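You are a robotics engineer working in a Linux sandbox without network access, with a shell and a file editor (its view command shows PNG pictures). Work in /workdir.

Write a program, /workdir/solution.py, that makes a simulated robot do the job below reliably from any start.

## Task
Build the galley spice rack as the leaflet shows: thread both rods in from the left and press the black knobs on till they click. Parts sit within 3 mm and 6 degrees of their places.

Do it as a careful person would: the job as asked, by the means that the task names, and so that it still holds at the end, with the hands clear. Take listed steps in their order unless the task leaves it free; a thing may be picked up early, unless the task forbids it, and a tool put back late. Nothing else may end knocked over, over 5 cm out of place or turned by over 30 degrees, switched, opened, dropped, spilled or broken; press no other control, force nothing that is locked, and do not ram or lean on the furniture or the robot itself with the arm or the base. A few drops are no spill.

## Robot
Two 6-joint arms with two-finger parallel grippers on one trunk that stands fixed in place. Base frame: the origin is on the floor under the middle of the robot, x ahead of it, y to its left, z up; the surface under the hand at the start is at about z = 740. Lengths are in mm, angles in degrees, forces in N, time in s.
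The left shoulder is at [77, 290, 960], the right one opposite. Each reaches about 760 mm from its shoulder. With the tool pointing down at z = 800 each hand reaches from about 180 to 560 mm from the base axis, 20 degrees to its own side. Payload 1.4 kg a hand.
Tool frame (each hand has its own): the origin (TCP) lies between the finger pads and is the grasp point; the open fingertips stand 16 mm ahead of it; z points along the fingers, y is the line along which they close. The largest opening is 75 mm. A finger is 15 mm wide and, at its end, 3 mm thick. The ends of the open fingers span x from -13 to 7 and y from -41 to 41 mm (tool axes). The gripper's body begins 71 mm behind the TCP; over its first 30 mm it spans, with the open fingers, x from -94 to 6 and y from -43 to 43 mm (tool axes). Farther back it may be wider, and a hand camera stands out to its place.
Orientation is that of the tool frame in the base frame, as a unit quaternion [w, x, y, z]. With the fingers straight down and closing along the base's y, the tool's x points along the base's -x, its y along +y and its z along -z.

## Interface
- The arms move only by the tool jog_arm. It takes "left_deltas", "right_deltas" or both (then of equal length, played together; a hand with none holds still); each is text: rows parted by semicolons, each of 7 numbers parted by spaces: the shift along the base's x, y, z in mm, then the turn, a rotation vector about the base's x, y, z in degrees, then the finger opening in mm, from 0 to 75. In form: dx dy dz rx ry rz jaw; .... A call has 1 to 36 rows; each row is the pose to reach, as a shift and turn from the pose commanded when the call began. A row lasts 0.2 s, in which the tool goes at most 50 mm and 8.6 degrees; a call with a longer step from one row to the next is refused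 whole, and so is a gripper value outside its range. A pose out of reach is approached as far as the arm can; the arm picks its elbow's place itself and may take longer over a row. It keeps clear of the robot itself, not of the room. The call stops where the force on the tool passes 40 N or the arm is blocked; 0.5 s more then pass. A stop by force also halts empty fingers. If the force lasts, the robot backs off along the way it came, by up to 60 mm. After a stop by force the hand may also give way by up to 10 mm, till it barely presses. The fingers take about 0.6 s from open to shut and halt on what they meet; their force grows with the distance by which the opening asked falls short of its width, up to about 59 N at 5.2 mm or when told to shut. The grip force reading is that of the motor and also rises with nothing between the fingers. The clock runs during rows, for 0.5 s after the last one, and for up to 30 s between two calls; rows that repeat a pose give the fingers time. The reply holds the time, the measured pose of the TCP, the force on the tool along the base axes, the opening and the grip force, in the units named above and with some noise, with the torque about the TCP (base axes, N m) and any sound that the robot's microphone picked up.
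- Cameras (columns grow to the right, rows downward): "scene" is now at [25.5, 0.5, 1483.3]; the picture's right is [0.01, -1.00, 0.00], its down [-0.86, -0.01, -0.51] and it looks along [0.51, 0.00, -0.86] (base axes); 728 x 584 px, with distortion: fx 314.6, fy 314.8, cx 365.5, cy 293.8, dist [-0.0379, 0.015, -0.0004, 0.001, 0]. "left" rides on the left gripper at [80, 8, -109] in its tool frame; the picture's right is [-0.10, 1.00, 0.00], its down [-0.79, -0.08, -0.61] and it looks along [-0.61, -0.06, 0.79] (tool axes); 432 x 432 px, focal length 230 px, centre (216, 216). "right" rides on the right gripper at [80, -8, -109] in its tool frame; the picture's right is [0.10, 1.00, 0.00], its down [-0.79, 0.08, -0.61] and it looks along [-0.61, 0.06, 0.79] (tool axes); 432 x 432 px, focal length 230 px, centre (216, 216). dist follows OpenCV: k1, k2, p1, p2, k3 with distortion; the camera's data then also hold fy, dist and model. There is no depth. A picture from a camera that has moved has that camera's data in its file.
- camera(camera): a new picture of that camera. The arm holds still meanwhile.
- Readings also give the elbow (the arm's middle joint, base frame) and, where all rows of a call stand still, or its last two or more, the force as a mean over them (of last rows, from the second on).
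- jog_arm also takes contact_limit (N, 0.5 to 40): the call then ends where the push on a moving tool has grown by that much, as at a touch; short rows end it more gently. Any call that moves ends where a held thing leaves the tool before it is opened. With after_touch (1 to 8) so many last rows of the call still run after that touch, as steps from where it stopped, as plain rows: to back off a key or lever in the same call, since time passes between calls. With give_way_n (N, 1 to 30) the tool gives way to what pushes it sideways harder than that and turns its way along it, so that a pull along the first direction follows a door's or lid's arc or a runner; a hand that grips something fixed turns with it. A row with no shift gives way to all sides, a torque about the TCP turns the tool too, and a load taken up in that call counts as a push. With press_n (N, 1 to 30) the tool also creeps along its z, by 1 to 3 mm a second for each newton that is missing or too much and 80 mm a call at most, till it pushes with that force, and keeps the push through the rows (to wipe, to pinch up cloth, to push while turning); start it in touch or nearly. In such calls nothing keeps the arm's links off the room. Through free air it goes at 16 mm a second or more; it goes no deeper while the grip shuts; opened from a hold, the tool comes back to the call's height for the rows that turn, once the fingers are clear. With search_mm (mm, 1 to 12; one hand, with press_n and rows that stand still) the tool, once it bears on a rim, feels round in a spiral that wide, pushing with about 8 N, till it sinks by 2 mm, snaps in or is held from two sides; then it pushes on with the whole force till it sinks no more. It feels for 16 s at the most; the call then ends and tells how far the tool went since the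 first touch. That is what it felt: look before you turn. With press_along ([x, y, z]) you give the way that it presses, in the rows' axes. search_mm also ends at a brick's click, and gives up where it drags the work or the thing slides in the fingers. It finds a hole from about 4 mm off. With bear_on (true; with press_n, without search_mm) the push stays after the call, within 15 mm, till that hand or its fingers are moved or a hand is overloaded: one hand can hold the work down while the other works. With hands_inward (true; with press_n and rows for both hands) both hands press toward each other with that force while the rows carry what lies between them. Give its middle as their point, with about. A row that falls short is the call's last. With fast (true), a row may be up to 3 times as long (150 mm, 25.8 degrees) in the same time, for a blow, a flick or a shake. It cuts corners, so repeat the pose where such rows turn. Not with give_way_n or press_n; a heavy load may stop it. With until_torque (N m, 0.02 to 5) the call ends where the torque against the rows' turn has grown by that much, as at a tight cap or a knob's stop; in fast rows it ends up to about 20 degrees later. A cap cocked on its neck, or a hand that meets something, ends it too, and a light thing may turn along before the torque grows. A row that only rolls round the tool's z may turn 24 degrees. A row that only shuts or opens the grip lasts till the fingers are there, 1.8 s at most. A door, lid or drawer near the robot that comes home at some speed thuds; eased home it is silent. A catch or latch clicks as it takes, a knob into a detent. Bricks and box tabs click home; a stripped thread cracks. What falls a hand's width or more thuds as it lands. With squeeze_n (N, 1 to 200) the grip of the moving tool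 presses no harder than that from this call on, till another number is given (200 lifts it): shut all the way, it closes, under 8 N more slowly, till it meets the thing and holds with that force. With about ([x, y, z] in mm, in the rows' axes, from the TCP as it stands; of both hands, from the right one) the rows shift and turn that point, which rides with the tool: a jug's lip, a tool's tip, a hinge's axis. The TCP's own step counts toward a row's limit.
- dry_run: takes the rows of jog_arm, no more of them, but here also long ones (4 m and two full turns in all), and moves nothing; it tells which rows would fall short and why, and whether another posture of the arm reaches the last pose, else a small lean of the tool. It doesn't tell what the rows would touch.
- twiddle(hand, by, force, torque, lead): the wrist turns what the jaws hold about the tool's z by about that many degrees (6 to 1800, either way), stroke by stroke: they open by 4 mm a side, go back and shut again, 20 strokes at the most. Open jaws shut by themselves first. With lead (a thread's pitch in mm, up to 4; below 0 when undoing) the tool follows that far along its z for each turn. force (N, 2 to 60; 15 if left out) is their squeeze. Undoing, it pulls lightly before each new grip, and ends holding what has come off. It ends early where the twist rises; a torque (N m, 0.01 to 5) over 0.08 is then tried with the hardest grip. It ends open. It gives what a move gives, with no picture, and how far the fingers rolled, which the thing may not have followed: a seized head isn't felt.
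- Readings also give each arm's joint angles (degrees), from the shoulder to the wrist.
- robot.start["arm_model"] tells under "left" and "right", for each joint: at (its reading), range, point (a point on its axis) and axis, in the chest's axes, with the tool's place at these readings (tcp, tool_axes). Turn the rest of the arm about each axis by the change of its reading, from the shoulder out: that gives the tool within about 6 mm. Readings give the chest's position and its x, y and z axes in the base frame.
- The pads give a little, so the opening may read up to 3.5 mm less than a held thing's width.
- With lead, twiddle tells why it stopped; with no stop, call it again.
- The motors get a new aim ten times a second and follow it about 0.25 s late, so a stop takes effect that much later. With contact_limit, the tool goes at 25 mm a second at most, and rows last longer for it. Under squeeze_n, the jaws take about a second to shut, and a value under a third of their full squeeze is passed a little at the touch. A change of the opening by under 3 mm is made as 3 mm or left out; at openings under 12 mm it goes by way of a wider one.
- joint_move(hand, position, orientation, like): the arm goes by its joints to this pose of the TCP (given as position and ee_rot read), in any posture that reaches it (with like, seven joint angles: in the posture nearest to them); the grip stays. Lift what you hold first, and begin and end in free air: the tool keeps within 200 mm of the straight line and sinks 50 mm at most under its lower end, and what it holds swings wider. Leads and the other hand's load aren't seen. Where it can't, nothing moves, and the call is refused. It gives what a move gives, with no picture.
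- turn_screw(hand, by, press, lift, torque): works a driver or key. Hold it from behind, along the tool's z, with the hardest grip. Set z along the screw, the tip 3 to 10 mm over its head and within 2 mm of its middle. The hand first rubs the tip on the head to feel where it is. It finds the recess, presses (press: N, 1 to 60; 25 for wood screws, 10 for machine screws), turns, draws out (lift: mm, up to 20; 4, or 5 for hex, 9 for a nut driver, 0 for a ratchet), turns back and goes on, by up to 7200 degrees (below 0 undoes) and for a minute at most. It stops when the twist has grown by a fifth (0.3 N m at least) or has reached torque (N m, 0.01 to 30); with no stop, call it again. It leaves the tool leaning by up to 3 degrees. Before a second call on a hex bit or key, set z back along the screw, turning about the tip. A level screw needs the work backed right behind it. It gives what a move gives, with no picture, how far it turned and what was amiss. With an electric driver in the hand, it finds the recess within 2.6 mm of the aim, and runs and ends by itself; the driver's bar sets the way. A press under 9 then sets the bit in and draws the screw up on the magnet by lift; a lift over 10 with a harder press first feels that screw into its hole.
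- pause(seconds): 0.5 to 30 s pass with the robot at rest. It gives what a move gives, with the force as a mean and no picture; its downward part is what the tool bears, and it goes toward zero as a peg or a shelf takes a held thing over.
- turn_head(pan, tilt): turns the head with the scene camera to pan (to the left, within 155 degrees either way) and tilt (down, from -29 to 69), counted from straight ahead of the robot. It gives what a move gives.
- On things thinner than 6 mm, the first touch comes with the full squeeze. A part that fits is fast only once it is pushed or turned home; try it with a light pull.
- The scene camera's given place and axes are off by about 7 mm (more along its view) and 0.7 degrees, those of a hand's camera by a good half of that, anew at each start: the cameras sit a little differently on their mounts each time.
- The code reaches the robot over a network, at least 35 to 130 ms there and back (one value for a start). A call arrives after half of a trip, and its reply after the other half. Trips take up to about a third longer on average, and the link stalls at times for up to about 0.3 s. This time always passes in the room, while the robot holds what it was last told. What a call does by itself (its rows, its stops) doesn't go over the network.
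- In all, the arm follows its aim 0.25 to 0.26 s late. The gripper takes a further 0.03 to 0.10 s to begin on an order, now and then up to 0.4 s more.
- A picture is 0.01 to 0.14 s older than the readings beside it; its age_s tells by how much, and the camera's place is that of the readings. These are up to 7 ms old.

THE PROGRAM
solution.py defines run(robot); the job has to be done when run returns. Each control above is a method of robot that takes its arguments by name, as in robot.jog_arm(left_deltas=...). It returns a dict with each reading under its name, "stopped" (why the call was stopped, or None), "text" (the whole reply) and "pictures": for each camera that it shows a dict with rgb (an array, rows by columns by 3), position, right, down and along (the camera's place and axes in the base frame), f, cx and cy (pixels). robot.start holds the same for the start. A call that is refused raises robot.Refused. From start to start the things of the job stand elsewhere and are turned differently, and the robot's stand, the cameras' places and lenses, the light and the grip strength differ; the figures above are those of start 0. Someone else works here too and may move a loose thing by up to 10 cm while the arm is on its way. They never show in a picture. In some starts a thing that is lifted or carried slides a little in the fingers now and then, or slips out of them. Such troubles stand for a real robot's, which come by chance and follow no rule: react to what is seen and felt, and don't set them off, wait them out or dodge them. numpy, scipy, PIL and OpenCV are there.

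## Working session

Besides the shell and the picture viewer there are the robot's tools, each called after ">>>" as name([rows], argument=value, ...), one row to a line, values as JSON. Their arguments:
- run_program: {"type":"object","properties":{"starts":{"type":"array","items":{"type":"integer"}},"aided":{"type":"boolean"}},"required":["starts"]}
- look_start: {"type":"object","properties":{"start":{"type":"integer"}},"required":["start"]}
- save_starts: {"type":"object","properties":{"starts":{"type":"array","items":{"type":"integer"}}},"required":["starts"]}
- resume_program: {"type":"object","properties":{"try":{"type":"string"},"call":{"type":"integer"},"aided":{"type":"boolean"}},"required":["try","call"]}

Start 0 reads:
t: 0.0
left_position: [302.9, 144.5, 962.6]
left_ee_rot: [0.006, 0.009, 1.0, 0.004]
left_wrist_force: [-0.1, -0.3, 0.1]
left_wrist_torque: [0.0, -0.01, -0.02]
left_gripper_width: 74.9
left_grip_force: 0.1
left_joint angles: [29.0, 11.6, 0.0, 95.7, 72.3, 90.8, 28.0]
left_elbow: [124.0, 264.8, 1218.9]
right_position: [344.0, -190.9, 961.8]
right_ee_rot: [-0.002, -0.003, 1.0, 0.007]
right_wrist_force: [-0.4, -0.7, 0.8]
right_wrist_torque: [0.01, 0.02, -0.03]
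right_gripper_width: 74.9
right_grip_force: 0.0
right_joint angles: [18.1, 16.2, 0.0, 90.1, 73.6, 89.1, 17.7]
right_elbow: [148.7, -271.0, 1214.0]
chest position: [-0.0, 0.1, 959.9]
chest axes: [[1.0, -0.0002, 0.0], [0.0002, 1.0, 0.0], [0.0, 0.0, 1.0]]
head pan, tilt: [0.4, 59.4]
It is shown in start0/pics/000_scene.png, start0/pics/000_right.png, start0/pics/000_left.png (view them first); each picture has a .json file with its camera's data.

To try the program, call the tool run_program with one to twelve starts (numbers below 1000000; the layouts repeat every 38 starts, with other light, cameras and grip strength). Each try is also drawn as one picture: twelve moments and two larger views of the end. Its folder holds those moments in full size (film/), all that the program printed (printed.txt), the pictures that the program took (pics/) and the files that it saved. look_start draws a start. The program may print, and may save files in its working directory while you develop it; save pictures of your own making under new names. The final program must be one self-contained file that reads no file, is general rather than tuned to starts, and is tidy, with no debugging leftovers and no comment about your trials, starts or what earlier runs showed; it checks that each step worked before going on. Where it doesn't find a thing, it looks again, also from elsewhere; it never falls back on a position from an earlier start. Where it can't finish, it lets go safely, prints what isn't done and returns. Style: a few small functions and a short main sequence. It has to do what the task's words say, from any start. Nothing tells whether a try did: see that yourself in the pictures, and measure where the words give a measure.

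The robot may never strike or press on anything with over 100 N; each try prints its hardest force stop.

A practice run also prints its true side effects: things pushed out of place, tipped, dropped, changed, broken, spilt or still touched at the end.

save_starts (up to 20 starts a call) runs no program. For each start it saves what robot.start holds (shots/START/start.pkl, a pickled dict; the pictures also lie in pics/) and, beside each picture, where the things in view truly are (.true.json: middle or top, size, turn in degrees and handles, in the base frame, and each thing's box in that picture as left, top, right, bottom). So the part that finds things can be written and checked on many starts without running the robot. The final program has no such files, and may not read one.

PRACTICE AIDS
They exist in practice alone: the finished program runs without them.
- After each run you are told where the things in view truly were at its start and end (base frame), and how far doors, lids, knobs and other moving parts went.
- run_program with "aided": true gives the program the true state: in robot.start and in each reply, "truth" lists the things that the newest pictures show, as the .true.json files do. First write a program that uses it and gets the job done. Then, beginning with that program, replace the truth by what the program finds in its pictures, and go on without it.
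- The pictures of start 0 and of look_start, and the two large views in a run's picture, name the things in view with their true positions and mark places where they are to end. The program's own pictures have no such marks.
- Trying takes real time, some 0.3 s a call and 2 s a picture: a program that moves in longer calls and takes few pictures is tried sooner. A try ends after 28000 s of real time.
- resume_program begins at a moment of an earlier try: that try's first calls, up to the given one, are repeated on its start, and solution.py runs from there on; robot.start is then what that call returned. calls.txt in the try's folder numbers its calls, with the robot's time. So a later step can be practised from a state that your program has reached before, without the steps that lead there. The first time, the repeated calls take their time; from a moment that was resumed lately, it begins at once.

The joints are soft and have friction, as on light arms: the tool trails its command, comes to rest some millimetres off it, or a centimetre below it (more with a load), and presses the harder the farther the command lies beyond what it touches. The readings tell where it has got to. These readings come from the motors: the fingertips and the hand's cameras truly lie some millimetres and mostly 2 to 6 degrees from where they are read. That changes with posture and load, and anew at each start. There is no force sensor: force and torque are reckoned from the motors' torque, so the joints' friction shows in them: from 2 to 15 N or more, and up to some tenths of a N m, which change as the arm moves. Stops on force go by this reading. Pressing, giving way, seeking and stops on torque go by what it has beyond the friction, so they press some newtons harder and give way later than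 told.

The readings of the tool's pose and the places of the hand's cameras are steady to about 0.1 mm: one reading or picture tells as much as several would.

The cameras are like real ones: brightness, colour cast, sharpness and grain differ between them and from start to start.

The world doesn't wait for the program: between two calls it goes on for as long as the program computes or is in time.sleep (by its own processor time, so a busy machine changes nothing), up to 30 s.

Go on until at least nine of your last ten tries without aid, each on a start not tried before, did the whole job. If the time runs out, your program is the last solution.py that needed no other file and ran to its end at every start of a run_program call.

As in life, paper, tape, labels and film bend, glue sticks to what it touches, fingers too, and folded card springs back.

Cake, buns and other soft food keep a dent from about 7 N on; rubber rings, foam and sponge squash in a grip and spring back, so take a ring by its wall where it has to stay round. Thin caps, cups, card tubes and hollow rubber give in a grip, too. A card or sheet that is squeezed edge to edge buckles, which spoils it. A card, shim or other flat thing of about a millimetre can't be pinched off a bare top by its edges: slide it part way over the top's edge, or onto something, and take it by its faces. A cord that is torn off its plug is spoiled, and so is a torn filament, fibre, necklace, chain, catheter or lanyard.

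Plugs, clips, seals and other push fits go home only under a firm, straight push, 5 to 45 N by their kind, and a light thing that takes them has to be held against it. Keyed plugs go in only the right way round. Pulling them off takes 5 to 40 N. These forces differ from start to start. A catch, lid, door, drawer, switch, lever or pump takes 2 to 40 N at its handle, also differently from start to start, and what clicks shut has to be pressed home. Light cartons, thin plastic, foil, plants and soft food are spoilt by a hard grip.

```bash
cd /workdir; ls -laR . | head -50; cat start0/pics/*.json; nproc; free -g; python3 -V
```

```text
.:
total 16
drwxr-xr-x  4 agent agent 4096 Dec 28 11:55 .
drwxr-xr-x 22 root  root  4096 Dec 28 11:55 ..
drwxr-xr-x  2 agent agent 4096 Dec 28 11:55 pics
drwxr-xr-x  3 agent agent 4096 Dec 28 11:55 start0

./pics:
total 8
drwxr-xr-x 2 agent agent 4096 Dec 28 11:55 .
drwxr-xr-x 4 agent agent 4096 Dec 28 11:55 ..

./start0:
total 12
drwxr-xr-x 3 agent agent 4096 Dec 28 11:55 .
drwxr-xr-x 4 agent agent 4096 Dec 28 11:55 ..
drwxr-xr-x 2 agent agent 4096 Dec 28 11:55 pics

./start0/pics:
total 1188
drwxr-xr-x 2 agent agent   4096 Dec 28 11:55 .
drwxr-xr-x 3 agent agent   4096 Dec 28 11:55 ..
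-rw-r--r-- 1 agent agent    197 Jan  1  1970 000_left.json
-rw-r--r-- 1 agent agent 300256 Jan  1  1970 000_left.png
-rw-r--r-- 1 agent agent    196 Jan  1  1970 000_right.json
-rw-r--r-- 1 agent agent 286313 Jan  1  1970 000_right.png
-rw-r--r-- 1 agent agent    266 Jan  1  1970 000_scene.json
-rw-r--r-- 1 agent agent 604467 Jan  1  1970 000_scene.png
{"position": [221.5, 152.4, 1071.5], "right": [0.1144, 0.9934, 0.0091], "down": [0.7771, -0.0952, 0.6221], "along": [0.6189, -0.0641, -0.7829], "f": 229.8, "cx": 216.0, "cy": 216.0, "age_s": 0.015}{"position": [264.5, -200.5, 1072.5], "right": [-0.1028, 0.9946, 0.0133], "down": [0.7883, 0.0734, 0.611], "along": [0.6067, 0.0732, -0.7915], "f": 229.8, "cx": 216.0, "cy": 216.0, "age_s": 0.032}{"position": [25.5, 0.5, 1483.3], "right": [0.006, -1.0, 0.0], "down": [-0.8605, -0.0052, -0.5094], "along": [0.5094, 0.0031, -0.8605], "f": 314.6, "cx": 365.5, "cy": 293.8, "fy": 314.8, "dist": [-0.0379, 0.015, -0.0004, 0.001, 0], "model": "radial", "age_s": 0.026}2
               total        used        free      shared  buff/cache   available
Mem:               3           0           3           0           0           3
Swap:              0           0           0
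Python 3.13.15
```

View /workdir/start0/pics/000_scene.png

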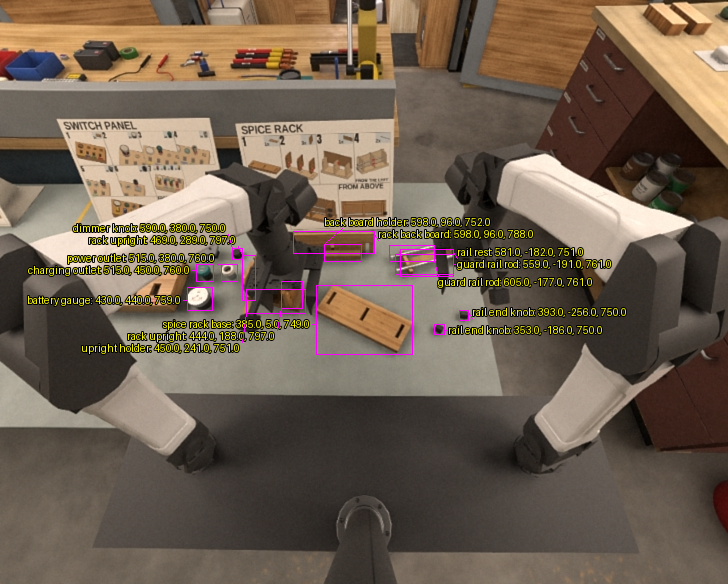

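View /workdir/start0/pics/000_right.png

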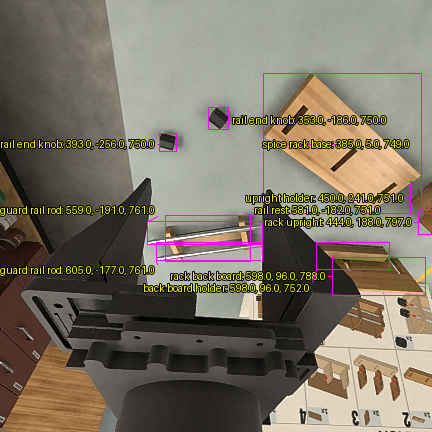

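View /workdir/start0/pics/000_left.png

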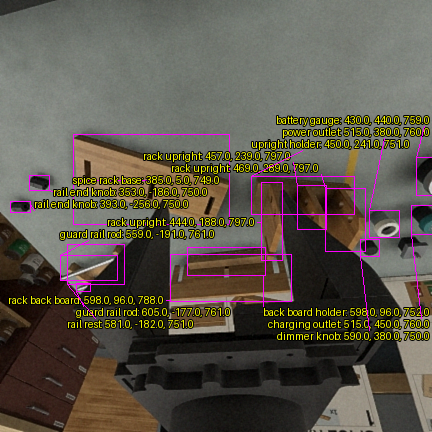

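>>> save_starts(starts=[0,1,2,3,4,5,6,7,8,9,10,11,12,13,14,15,16,17,18,19])

```text
shots/0: start.pkl, pics/000_scene.true.json, pics/000_right.true.json, pics/000_left.true.json
shots/1: start.pkl, pics/000_scene.true.json, pics/000_right.true.json, pics/000_left.true.json
shots/2: start.pkl, pics/000_scene.true.json, pics/000_right.true.json, pics/000_left.true.json
shots/3: start.pkl, pics/000_scene.true.json, pics/000_right.true.json, pics/000_left.true.json
shots/4: start.pkl, pics/000_scene.true.json, pics/000_right.true.json, pics/000_left.true.json
shots/5: start.pkl, pics/000_scene.true.json, pics/000_right.true.json, pics/000_left.true.json
shots/6: start.pkl, pics/000_scene.true.json, pics/000_right.true.json, pics/000_left.true.json
shots/7: start.pkl, pics/000_scene.true.json, pics/000_right.true.json, pics/000_left.true.json
shots/8: start.pkl, pics/000_scene.true.json, pics/000_right.true.json, pics/000_left.true.json
shots/9: start.pkl, pics/000_scene.true.json, pics/000_right.true.json, pics/000_left.true.json
shots/10: start.pkl, pics/000_scene.true.json, pics/000_right.true.json, pics/000_left.true.json
shots/11: start.pkl, pics/000_scene.true.json, pics/000_right.true.json, pics/000_left.true.json
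shots/12: start.pkl, pics/000_scene.true.json, pics/000_right.true.json, pics/000_left.true.json
shots/13: start.pkl, pics/000_scene.true.json, pics/000_right.true.json, pics/000_left.true.json
shots/14: start.pkl, pics/000_scene.true.json, pics/000_right.true.json, pics/000_left.true.json
shots/15: start.pkl, pics/000_scene.true.json, pics/000_right.true.json, pics/000_left.true.json
shots/16: start.pkl, pics/000_scene.true.json, pics/000_right.true.json, pics/000_left.true.json
shots/17: start.pkl, pics/000_scene.true.json, pics/000_right.true.json, pics/000_left.true.json
shots/18: start.pkl, pics/000_scene.true.json, pics/000_right.true.json, pics/000_left.true.json
shots/19: start.pkl, pics/000_scene.true.json, pics/000_right.true.json, pics/000_left.true.json
```

>>> look_start(start=1)

```text
t: 0.0
left_position: [320.5, 87.2, 962.4]
left_ee_rot: [-0.001, 0.007, 1.0, -0.003]
left_wrist_force: [-0.4, -0.1, 0.3]
left_wrist_torque: [-0.03, 0.02, -0.04]
left_gripper_width: 75.0
left_grip_force: 0.0
left_joint angles: [34.9, 22.1, 0.0, 82.1, 75.7, 89.7, 34.1]
left_elbow: [158.0, 232.0, 1205.2]
right_position: [331.8, -213.5, 961.8]
right_ee_rot: [-0.002, -0.003, 1.0, 0.003]
right_wrist_force: [-0.2, -0.5, 0.5]
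right_wrist_torque: [0.03, 0.01, -0.01]
right_gripper_width: 75.0
right_grip_force: 0.0
right_joint angles: [15.2, 12.3, 0.0, 95.1, 72.7, 89.7, 14.8]
right_elbow: [132.9, -280.0, 1218.1]
chest position: [-0.0, 0.0, 959.9]
chest axes: [[1.0, -0.0002, 0.0], [0.0002, 1.0, 0.0], [0.0, 0.0, 1.0]]
head pan, tilt: [0.4, 50.7]
pictures: runs/002_start1/pics/000_scene.png, runs/002_start1/pics/000_right.png, runs/002_start1/pics/000_left.png
```

```bash
cd /workdir; ls -R shots/0; cat shots/0/pics/000_scene.true.json; echo; python3 -c "
import pickle
d=pickle.load(open('shots/0/start.pkl','rb'))
for k,v in d.items():
    if k=='pictures':
        for c,p in v.items(): print(c,{a:(b if a!='rgb' else b.shape) for a,b in p.items()})
    else: print(k,repr(v))
"
```

```text
shots/0:
pics
start.pkl

shots/0/pics:
000_left.json
000_left.png
000_left.true.json
000_right.json
000_right.png
000_right.true.json
000_scene.json
000_scene.png
000_scene.true.json
{"time_s": 0.0, "things": [{"name": "spice rack base", "centre": [385.0, 5.0, 749.0], "size": [236.0, 88.0, 18.0], "yaw": 62.0, "tilt": 0, "foot_top_z": [740.0, 758.0], "box": [316, 285, 412, 354]}, {"name": "rack upright", "centre": [469.0, 289.0, 797.0], "size": [9.0, 82.0, 101.0], "yaw": -104.0, "tilt": 0, "foot_top_z": [747.0, 848.0], "box": [242, 255, 255, 300]}, {"name": "rack upright", "centre": [457.0, 239.0, 797.0], "size": [9.0, 82.0, 101.0], "yaw": -104.0, "tilt": 0, "foot_top_z": [747.0, 848.0]}, {"name": "rack upright", "centre": [444.0, 188.0, 797.0], "size": [9.0, 82.0, 101.0], "yaw": -104.0, "tilt": 0, "foot_top_z": [747.0, 848.0], "box": [281, 281, 302, 308]}, {"name": "rack back board", "centre": [598.0, 96.0, 788.0], "size": [236.0, 7.0, 85.0], "yaw": -89.0, "tilt": 0, "foot_top_z": [746.0, 831.0], "box": [293, 231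, 374, 253]}, {"name": "guard rail rod", "centre": [559.0, -191.0, 761.0], "size": [18.0, 18.0, 227.0], "yaw": -72.0, "tilt": 90, "foot_top_z": [752.0, 770.0], "box": [395, 254, 453, 274]}, {"name": "guard rail rod", "centre": [605.0, -177.0, 761.0], "size": [18.0, 18.0, 227.0], "yaw": -72.0, "tilt": 90, "foot_top_z": [752.0, 770.0], "box": [389, 245, 434, 261]}, {"name": "rail end knob", "centre": [353.0, -186.0, 750.0], "size": [19.0, 19.0, 20.0], "yaw": 58.0, "tilt": 90, "foot_top_z": [740.0, 759.0], "box": [434, 324, 444, 334]}, {"name": "rail end knob", "centre": [393.0, -256.0, 750.0], "size": [19.0, 19.0, 20.0], "yaw": 80.0, "tilt": 90, "foot_top_z": [740.0, 759.0], "box": [459, 310, 468, 320]}, {"name": "upright holder", "centre": [450.0, 241.0, 751.0], "size": [150.0, 60.0, 23.0], "yaw": -104.0, "tilt": 0, "foot_top_z": [740.0, 763.0], "box": [246, 289, 305, 313]}, {"name": "rail rest", "centre": [581.0, -182.0, 751.0], "size": [150.0, 80.0, 22.0], "yaw": -72.0, "tilt": 0, "foot_top_z": [740.0, 762.0], "box": [400, 249, 453, 276]}, {"name": "back board holder", "centre": [598.0, 96.0, 752.0], "size": [160.0, 50.0, 24.0], "yaw": -89.0, "tilt": 0, "foot_top_z": [740.0, 764.0], "box": [324, 244, 361, 261]}, {"name": "power outlet", "centre": [515.0, 380.0, 760.0], "size": [33.0, 33.0, 41.0], "yaw": -90.0, "tilt": 0, "foot_top_z": [740.0, 781.0], "box": [221, 264, 237, 281]}, {"name": "battery gauge", "centre": [430.0, 440.0, 759.0], "size": [56.0, 56.0, 39.0], "yaw": -90.0, "tilt": 0, "foot_top_z": [740.0, 779.0], "box": [187, 287, 212, 310]}, {"name": "charging outlet", "centre": [515.0, 450.0, 760.0], "size": [36.0, 36.0, 41.0], "yaw": -90.0, "tilt": 0, "foot_top_z": [740.0, 781.0], "box": [196, 264, 213, 281]}, {"name": "dimmer knob", "centre": [590.0, 380.0, 750.0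], "size": [26.0, 26.0, 20.0], "yaw": -90.0, "tilt": 0, "foot_top_z": [740.0, 760.0], "box": [232, 248, 242, 259]}]}
stopped None
text 't: 0.0\nleft_position: [302.9, 144.5, 962.6]\nleft_ee_rot: [0.006, 0.009, 1.0, 0.004]\nleft_wrist_force: [-0.1, -0.3, 0.1]\nleft_wrist_torque: [0.0, -0.01, -0.02]\nleft_gripper_width: 74.9\nleft_grip_force: 0.1\nleft_joint angles: [29.0, 11.6, 0.0, 95.7, 72.3, 90.8, 28.0]\nleft_elbow: [124.0, 264.8, 1218.9]\nright_position: [344.0, -190.9, 961.8]\nright_ee_rot: [-0.002, -0.003, 1.0, 0.007]\nright_wrist_force: [-0.4, -0.7, 0.8]\nright_wrist_torque: [0.01, 0.02, -0.03]\nright_gripper_width: 74.9\nright_grip_force: 0.0\nright_joint angles: [18.1, 16.2, 0.0, 90.1, 73.6, 89.1, 17.7]\nright_elbow: [148.7, -271.0, 1214.0]\nchest position: [-0.0, 0.1, 959.9]\nchest axes: [[1.0, -0.0002, 0.0], [0.0002, 1.0, 0.0], [0.0, 0.0, 1.0]]\nhead pan, tilt: [0.4, 59.4]'
t 0.0
left_position [302.9, 144.5, 962.6]
left_ee_rot [0.006, 0.009, 1.0, 0.004]
left_wrist_force [-0.1, -0.3, 0.1]
left_wrist_torque [0.0, -0.01, -0.02]
left_gripper_width 74.9
left_grip_force 0.1
left_joint angles [29.0, 11.6, 0.0, 95.7, 72.3, 90.8, 28.0]
left_elbow [124.0, 264.8, 1218.9]
right_position [344.0, -190.9, 961.8]
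right_ee_rot [-0.002, -0.003, 1.0, 0.007]
right_wrist_force [-0.4, -0.7, 0.8]
right_wrist_torque [0.01, 0.02, -0.03]
right_gripper_width 74.9
right_grip_force 0.0
right_joint angles [18.1, 16.2, 0.0, 90.1, 73.6, 89.1, 17.7]
right_elbow [148.7, -271.0, 1214.0]
chest position [-0.0, 0.1, 959.9]
chest axes [[1.0, -0.0002, 0.0], [0.0002, 1.0, 0.0], [0.0, 0.0, 1.0]]
head pan, tilt [0.4, 59.4]
scene {'position': array([2.5500e+01, 5.0000e-01, 1.4833e+03]), 'right': array([ 0.006, -1.   ,  0.   ]), 'down': array([-0.8605, -0.0052, -0.5094]), 'along': array([ 0.5094,  0.0031, -0.8605]), 'f': 314.6, 'cx': 365.5, 'cy': 293.8, 'fy': 314.8, 'dist': array([-0.0379,  0.015 , -0.0004,  0.001 ,  0.    ]), 'model': 'radial', 'age_s': 0.026, 'rgb': (584, 728, 3)}
right {'position': array([ 264.5, -200.5, 1072.5]), 'right': array([-0.1028,  0.9946,  0.0133]), 'down': array([0.7883, 0.0734, 0.611 ]), 'along': array([ 0.6067,  0.0732, -0.7915]), 'f': 229.8, 'cx': 216.0, 'cy': 216.0, 'age_s': 0.032, 'rgb': (432, 432, 3)}
left {'position': array([ 221.5,  152.4, 1071.5]), 'right': array([0.1144, 0.9934, 0.0091]), 'down': array([ 0.7771, -0.0952,  0.6221]), 'along': array([ 0.6189, -0.0641, -0.7829]), 'f': 229.8, 'cx': 216.0, 'cy': 216.0, 'age_s': 0.015, 'rgb': (432, 432, 3)}
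arm_model {'left': {'at': [28.98, 11.58, 0.0, 95.65, 72.35, 90.8, 28.02], 'range': [[-148.0, 173.0], [-88.0, 118.0], [0.0, 0.0], [2.0, 175.0], [-88.0, 88.0], [2.0, 178.0], [-118.0, 118.0]], 'point': [[60.0, 300.0, -40.9], [77.5, 290.3, 0.0], [77.5, 290.3, 0.0], [123.8, 264.6, 258.6], [344.1, 142.7, 243.4], [379.1, 123.3, 169.7], [345.0, 142.7, 134.1]], 'axis': [[0.0, 0.0, -1.0], [0.4844, 0.8748, 0.0], [0.0, 0.0, 0.0], [0.4844, 0.8748, 0.0], [0.4844, 0.8748, 0.0], [0.8748, -0.4844, 0.0074], [-0.0132, -0.0086, 0.9999]], 'slides': [False, False, False, False, False, False, False], 'tcp': [302.8, 144.6, 2.5], 'tool_axes': [[-0.9998, 0.0167, -0.0131], [0.0166, 0.9998, 0.0088], [0.0132, 0.0086, -0.9999]]}, 'right': {'at': [18.05, 16.21, 0.0, 90.15, 73.57, 89.15, 17.71], 'range': [[-148.0, 173.0], [-88.0, 118.0], [0.0, 0.0], [2.0, 175.0], [-88.0, 88.0], [2.0, 178.0], [-118.0, 118.0]], 'point': [[60.0, -300.0, -40.9], [79.0, -293.8, 0.0], [79.0, -293.8, 0.0], [149.1, -270.9, 253.5], [388.7, -192.9, 242.1], [426.3, -180.6, 168.1], [388.6, -192.3, 132.8]], 'axis': [[0.0, 0.0, 1.0], [-0.3099, 0.9508, 0.0], [0.0, 0.0, 0.0], [-0.3099, 0.9508, 0.0], [-0.3099, 0.9508, 0.0], [-0.9508, -0.3099, -0.0013], [-0.0034, 0.0145, -0.9999]], 'slides': [False, False, False, False, False, False, False], 'tcp': [344.2, -190.7, 1.9], 'tool_axes': [[-1.0, -0.006, 0.0033], [-0.006, 0.9999, 0.0145], [-0.0034, 0.0145, -0.9999]]}}
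```

>>> save_starts(starts=[20,21,22,23,24,25,26,27,28,29,30,31,32,33,34,35,36,37])

```text
shots/20: start.pkl, pics/000_scene.true.json, pics/000_right.true.json, pics/000_left.true.json
shots/21: start.pkl, pics/000_scene.true.json, pics/000_right.true.json, pics/000_left.true.json
shots/22: start.pkl, pics/000_scene.true.json, pics/000_right.true.json, pics/000_left.true.json
shots/23: start.pkl, pics/000_scene.true.json, pics/000_right.true.json, pics/000_left.true.json
shots/24: start.pkl, pics/000_scene.true.json, pics/000_right.true.json, pics/000_left.true.json
shots/25: start.pkl, pics/000_scene.true.json, pics/000_right.true.json, pics/000_left.true.json
shots/26: start.pkl, pics/000_scene.true.json, pics/000_right.true.json, pics/000_left.true.json
shots/27: start.pkl, pics/000_scene.true.json, pics/000_right.true.json, pics/000_left.true.json
shots/28: start.pkl, pics/000_scene.true.json, pics/000_right.true.json, pics/000_left.true.json
shots/29: start.pkl, pics/000_scene.true.json, pics/000_right.true.json, pics/000_left.true.json
shots/30: start.pkl, pics/000_scene.true.json, pics/000_right.true.json, pics/000_left.true.json
shots/31: start.pkl, pics/000_scene.true.json, pics/000_right.true.json, pics/000_left.true.json
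shots/32: start.pkl, pics/000_scene.true.json, pics/000_right.true.json, pics/000_left.true.json
shots/33: start.pkl, pics/000_scene.true.json, pics/000_right.true.json, pics/000_left.true.json
shots/34: start.pkl, pics/000_scene.true.json, pics/000_right.true.json, pics/000_left.true.json
shots/35: start.pkl, pics/000_scene.true.json, pics/000_right.true.json, pics/000_left.true.json
shots/36: start.pkl, pics/000_scene.true.json, pics/000_right.true.json, pics/000_left.true.json
shots/37: start.pkl, pics/000_scene.true.json, pics/000_right.true.json, pics/000_left.true.json
```

View /workdir/runs/002_start1/pics/000_scene.png

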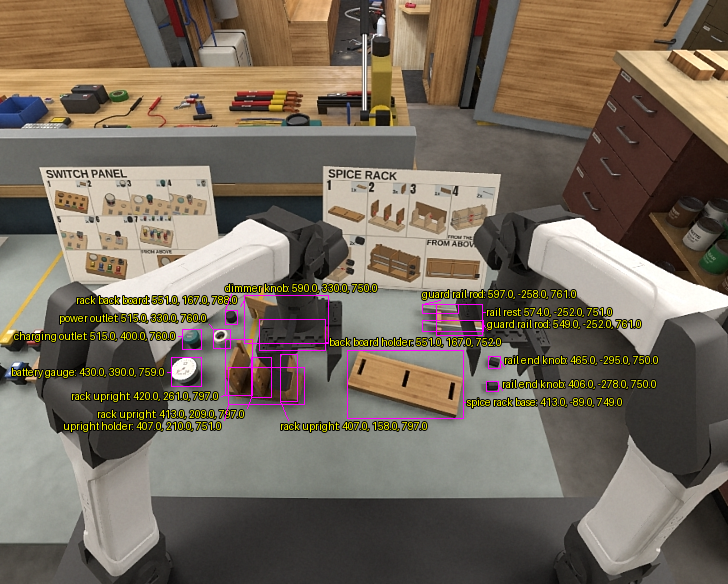

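```bash
cd /workdir; cat > tab.py <<'E'
import json,pickle,glob
for s in range(38):
    T={}
    for c in ['scene','left','right']:
        for t in json.load(open(f'shots/{s}/pics/000_{c}.true.json'))['things']:
            T[(t['name'],tuple(t['centre']))]=t
    d=pickle.load(open(f'shots/{s}/start.pkl','rb'))
    o=f"{s:2d} "
    for nm in ['spice rack base','upright holder','back board holder','rail rest','rail end knob']:
        for k,t in T.items():
            if k[0]==nm: o+=f"{nm.split()[-1][:4]}({t['centre'][0]:.0f},{t['centre'][1]:.0f},{t['centre'][2]:.0f}|{t['yaw']:.0f}) "
    print(o, d['head pan, tilt'])
print()
for s in range(38):
    T={}
    for c in ['scene','left','right']:
        for t in json.load(open(f'shots/{s}/pics/000_{c}.true.json'))['things']:
            T[(t['name'],tuple(t['centre']))]=t
    o=f"{s:2d} "
    for nm in ['spice rack base','rack upright','rack back board','guard rail rod','rail end knob']:
        for k,t in T.items():
            if k[0]==nm: o+=f"{[int(a) for a in t['size']]}|{t['yaw']:.0f} "
    print(o)
names=set()
for s in range(38):
    for t in json.load(open(f'shots/{s}/pics/000_scene.true.json'))['things']: names.add(t['name'])
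print(names)
E
python3 tab.py
```

```text
 0 base(385,5,749|62) hold(450,241,751|-104) hold(598,96,752|-89) rest(581,-182,751|-72) knob(353,-186,750|58) knob(393,-256,750|80)  [0.4, 59.4]
 1 base(413,-89,749|73) hold(407,210,751|-97) hold(551,167,752|-111) rest(574,-252,751|-97) knob(406,-278,750|90) knob(465,-295,750|70)  [0.4, 50.7]
 2 base(447,-133,749|174) hold(480,137,751|-81) rest(668,-231,751|-105) knob(430,-229,750|53) knob(443,-320,750|81)  [-7.2, 56.8]
 3 base(538,-142,749|68) hold(434,115,751|-70) rest(699,-270,751|-94) knob(433,-302,750|122) knob(564,-328,750|106)  [-10.8, 61.4]
 4 base(395,-49,749|103) hold(356,167,751|-90) rest(573,-233,751|-96) knob(493,-171,750|126) knob(448,-276,750|115)  [1.1, 59.0]
 5 base(356,-98,749|100) hold(452,148,751|-118) rest(590,-272,751|-75) knob(327,-271,750|86) knob(410,-340,750|92)  [5.0, 54.0]
 6 base(350,-144,749|10) hold(402,116,751|-114) knob(347,-269,750|58) knob(425,-326,750|88)  [-17.9, 64.5]
 7 base(395,-54,749|159) hold(408,189,751|-123) rest(583,-180,751|-93) knob(413,-249,750|112) knob(402,-313,750|120)  [4.1, 59.7]
 8 base(411,-65,749|-133) hold(395,166,751|-83) knob(390,-239,750|115) knob(493,-255,750|112)  [-4.4, 60.2]
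 9 base(387,-104,749|-37) hold(396,103,751|-75) rest(568,-166,751|-88) knob(364,-243,750|110) knob(524,-315,750|103)  [-1.9, 60.9]
10 base(386,-51,749|29) hold(391,178,751|-78) hold(579,129,752|-98) knob(408,-189,750|63) knob(424,-233,750|85)  [1.8, 58.8]
11 base(449,58,749|163) hold(420,289,751|-64) hold(601,279,752|-59) knob(533,-169,750|108) knob(518,-109,750|125)  [4.5, 57.9]
12 base(405,-78,749|-157) hold(477,126,751|-115) rest(594,-220,751|-87) knob(475,-196,750|75) knob(505,-258,750|71)  [-2.2, 58.7]
13 base(328,-41,749|45) hold(407,194,751|-108) rest(575,-196,751|-116) knob(463,-237,750|71) knob(456,-298,750|110)  [8.5, 55.9]
14 base(422,-37,749|-124) hold(480,224,751|-94) rest(619,-158,751|-106) knob(431,-211,750|120) knob(490,-282,750|113)  [2.7, 58.4]
15 base(413,-84,749|6) hold(323,79,751|-53) hold(548,152,752|-88) rest(590,-200,751|-90) knob(325,-256,750|59) knob(491,-169,750|73)  [0.8, 61.2]
16 base(331,-53,749|-17) hold(401,243,751|-120) hold(549,91,752|-58) rest(568,-169,751|-99) knob(369,-156,750|82) knob(319,-221,750|71)  [9.7, 58.8]
17 base(330,-90,749|100) hold(472,24,751|-91) knob(386,-303,750|75) knob(334,-339,750|117)  [-10.1, 60.2]
18 base(369,-119,749|154) hold(438,98,751|-100) rest(584,-292,751|-94) knob(328,-294,750|98) knob(378,-397,750|56)  [-5.6, 63.5]
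19 base(370,-44,749|-90) hold(354,184,751|-62) hold(562,180,752|-117) rest(585,-184,751|-110) knob(320,-196,750|124) knob(393,-207,750|86)  [-5.4, 60.7]
20 base(377,-36,749|9) hold(395,191,751|-124) knob(464,-166,750|121) knob(458,-266,750|122)  [-11.2, 56.3]
21 base(488,-77,749|71) hold(512,182,751|-83) rest(657,-160,751|-101) knob(566,-280,750|128) knob(425,-243,750|79)  [-4.1, 57.2]
22 base(437,46,749|31) hold(503,253,751|-120) knob(559,-110,750|129) knob(474,-240,750|103)  [-6.2, 50.2]
23 base(364,44,749|7) hold(391,228,751|-65) hold(556,221,752|-98) knob(430,-109,750|59) knob(381,-232,750|74)  [4.6, 61.2]
24 base(440,-15,749|-167) hold(485,202,751|-127) rest(635,-165,751|-94) knob(495,-147,750|78) knob(395,-158,750|53)  [7.3, 57.6]
25 base(443,-88,749|-40) hold(481,164,751|-109) hold(631,12,752|-98) rest(624,-245,751|-90) knob(362,-262,750|95) knob(521,-285,750|125)  [-9.6, 58.1]
26 base(339,-84,749|27) hold(332,184,751|-68) hold(509,149,752|-92) rest(585,-160,751|-77) knob(499,-278,750|120) knob(501,-222,750|106)  [6.1, 68.3]
27 base(405,-65,749|-113) hold(485,214,751|-103) knob(447,-237,750|68) knob(523,-256,750|102)  [-8.5, 61.5]
28 base(361,-80,749|36) hold(445,155,751|-84) knob(395,-284,750|82) knob(496,-388,750|91)  [-3.4, 59.6]
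29 base(359,43,749|-22) hold(470,272,751|-76) rest(561,-136,751|-100) knob(399,-126,750|67) knob(405,-218,750|57)  [4.7, 60.5]
30 base(362,-115,749|151) hold(474,199,751|-118) rest(552,-164,751|-94) knob(463,-258,750|95) knob(322,-279,750|112)  [-1.3, 60.0]
31 base(416,-37,749|42) hold(441,173,751|-92) knob(483,-284,750|106) knob(386,-338,750|73)  [2.3, 50.3]
32 base(241,-174,749|-96) hold(395,81,751|-84) knob(447,-220,750|73) knob(346,-361,750|83)  [-11.4, 64.9]Traceback (most recent call last):
  File "/workdir/tab.py", line 12, in <module>
    print(o, d['head pan, tilt'])
             ~^^^^^^^^^^^^^^^^^^
KeyError: 'head pan, tilt'
```

```bash
cd /workdir; python3 -c "
from PIL import Image
im=Image.open('shots/1/pics/000_scene.png').crop((310,155,520,305)).resize((1260,900),Image.LANCZOS); im.save('pics/leaf.png')
W=Image.new('RGB',(4*440,4*260))
for i in range(16):
    im=Image.open(f'shots/{i}/pics/000_scene.png').crop((140,150,580,410)); W.paste(im,((i%4)*440,(i//4)*260))
W.save('pics/all.png')
"
```

```text
(no output)
```

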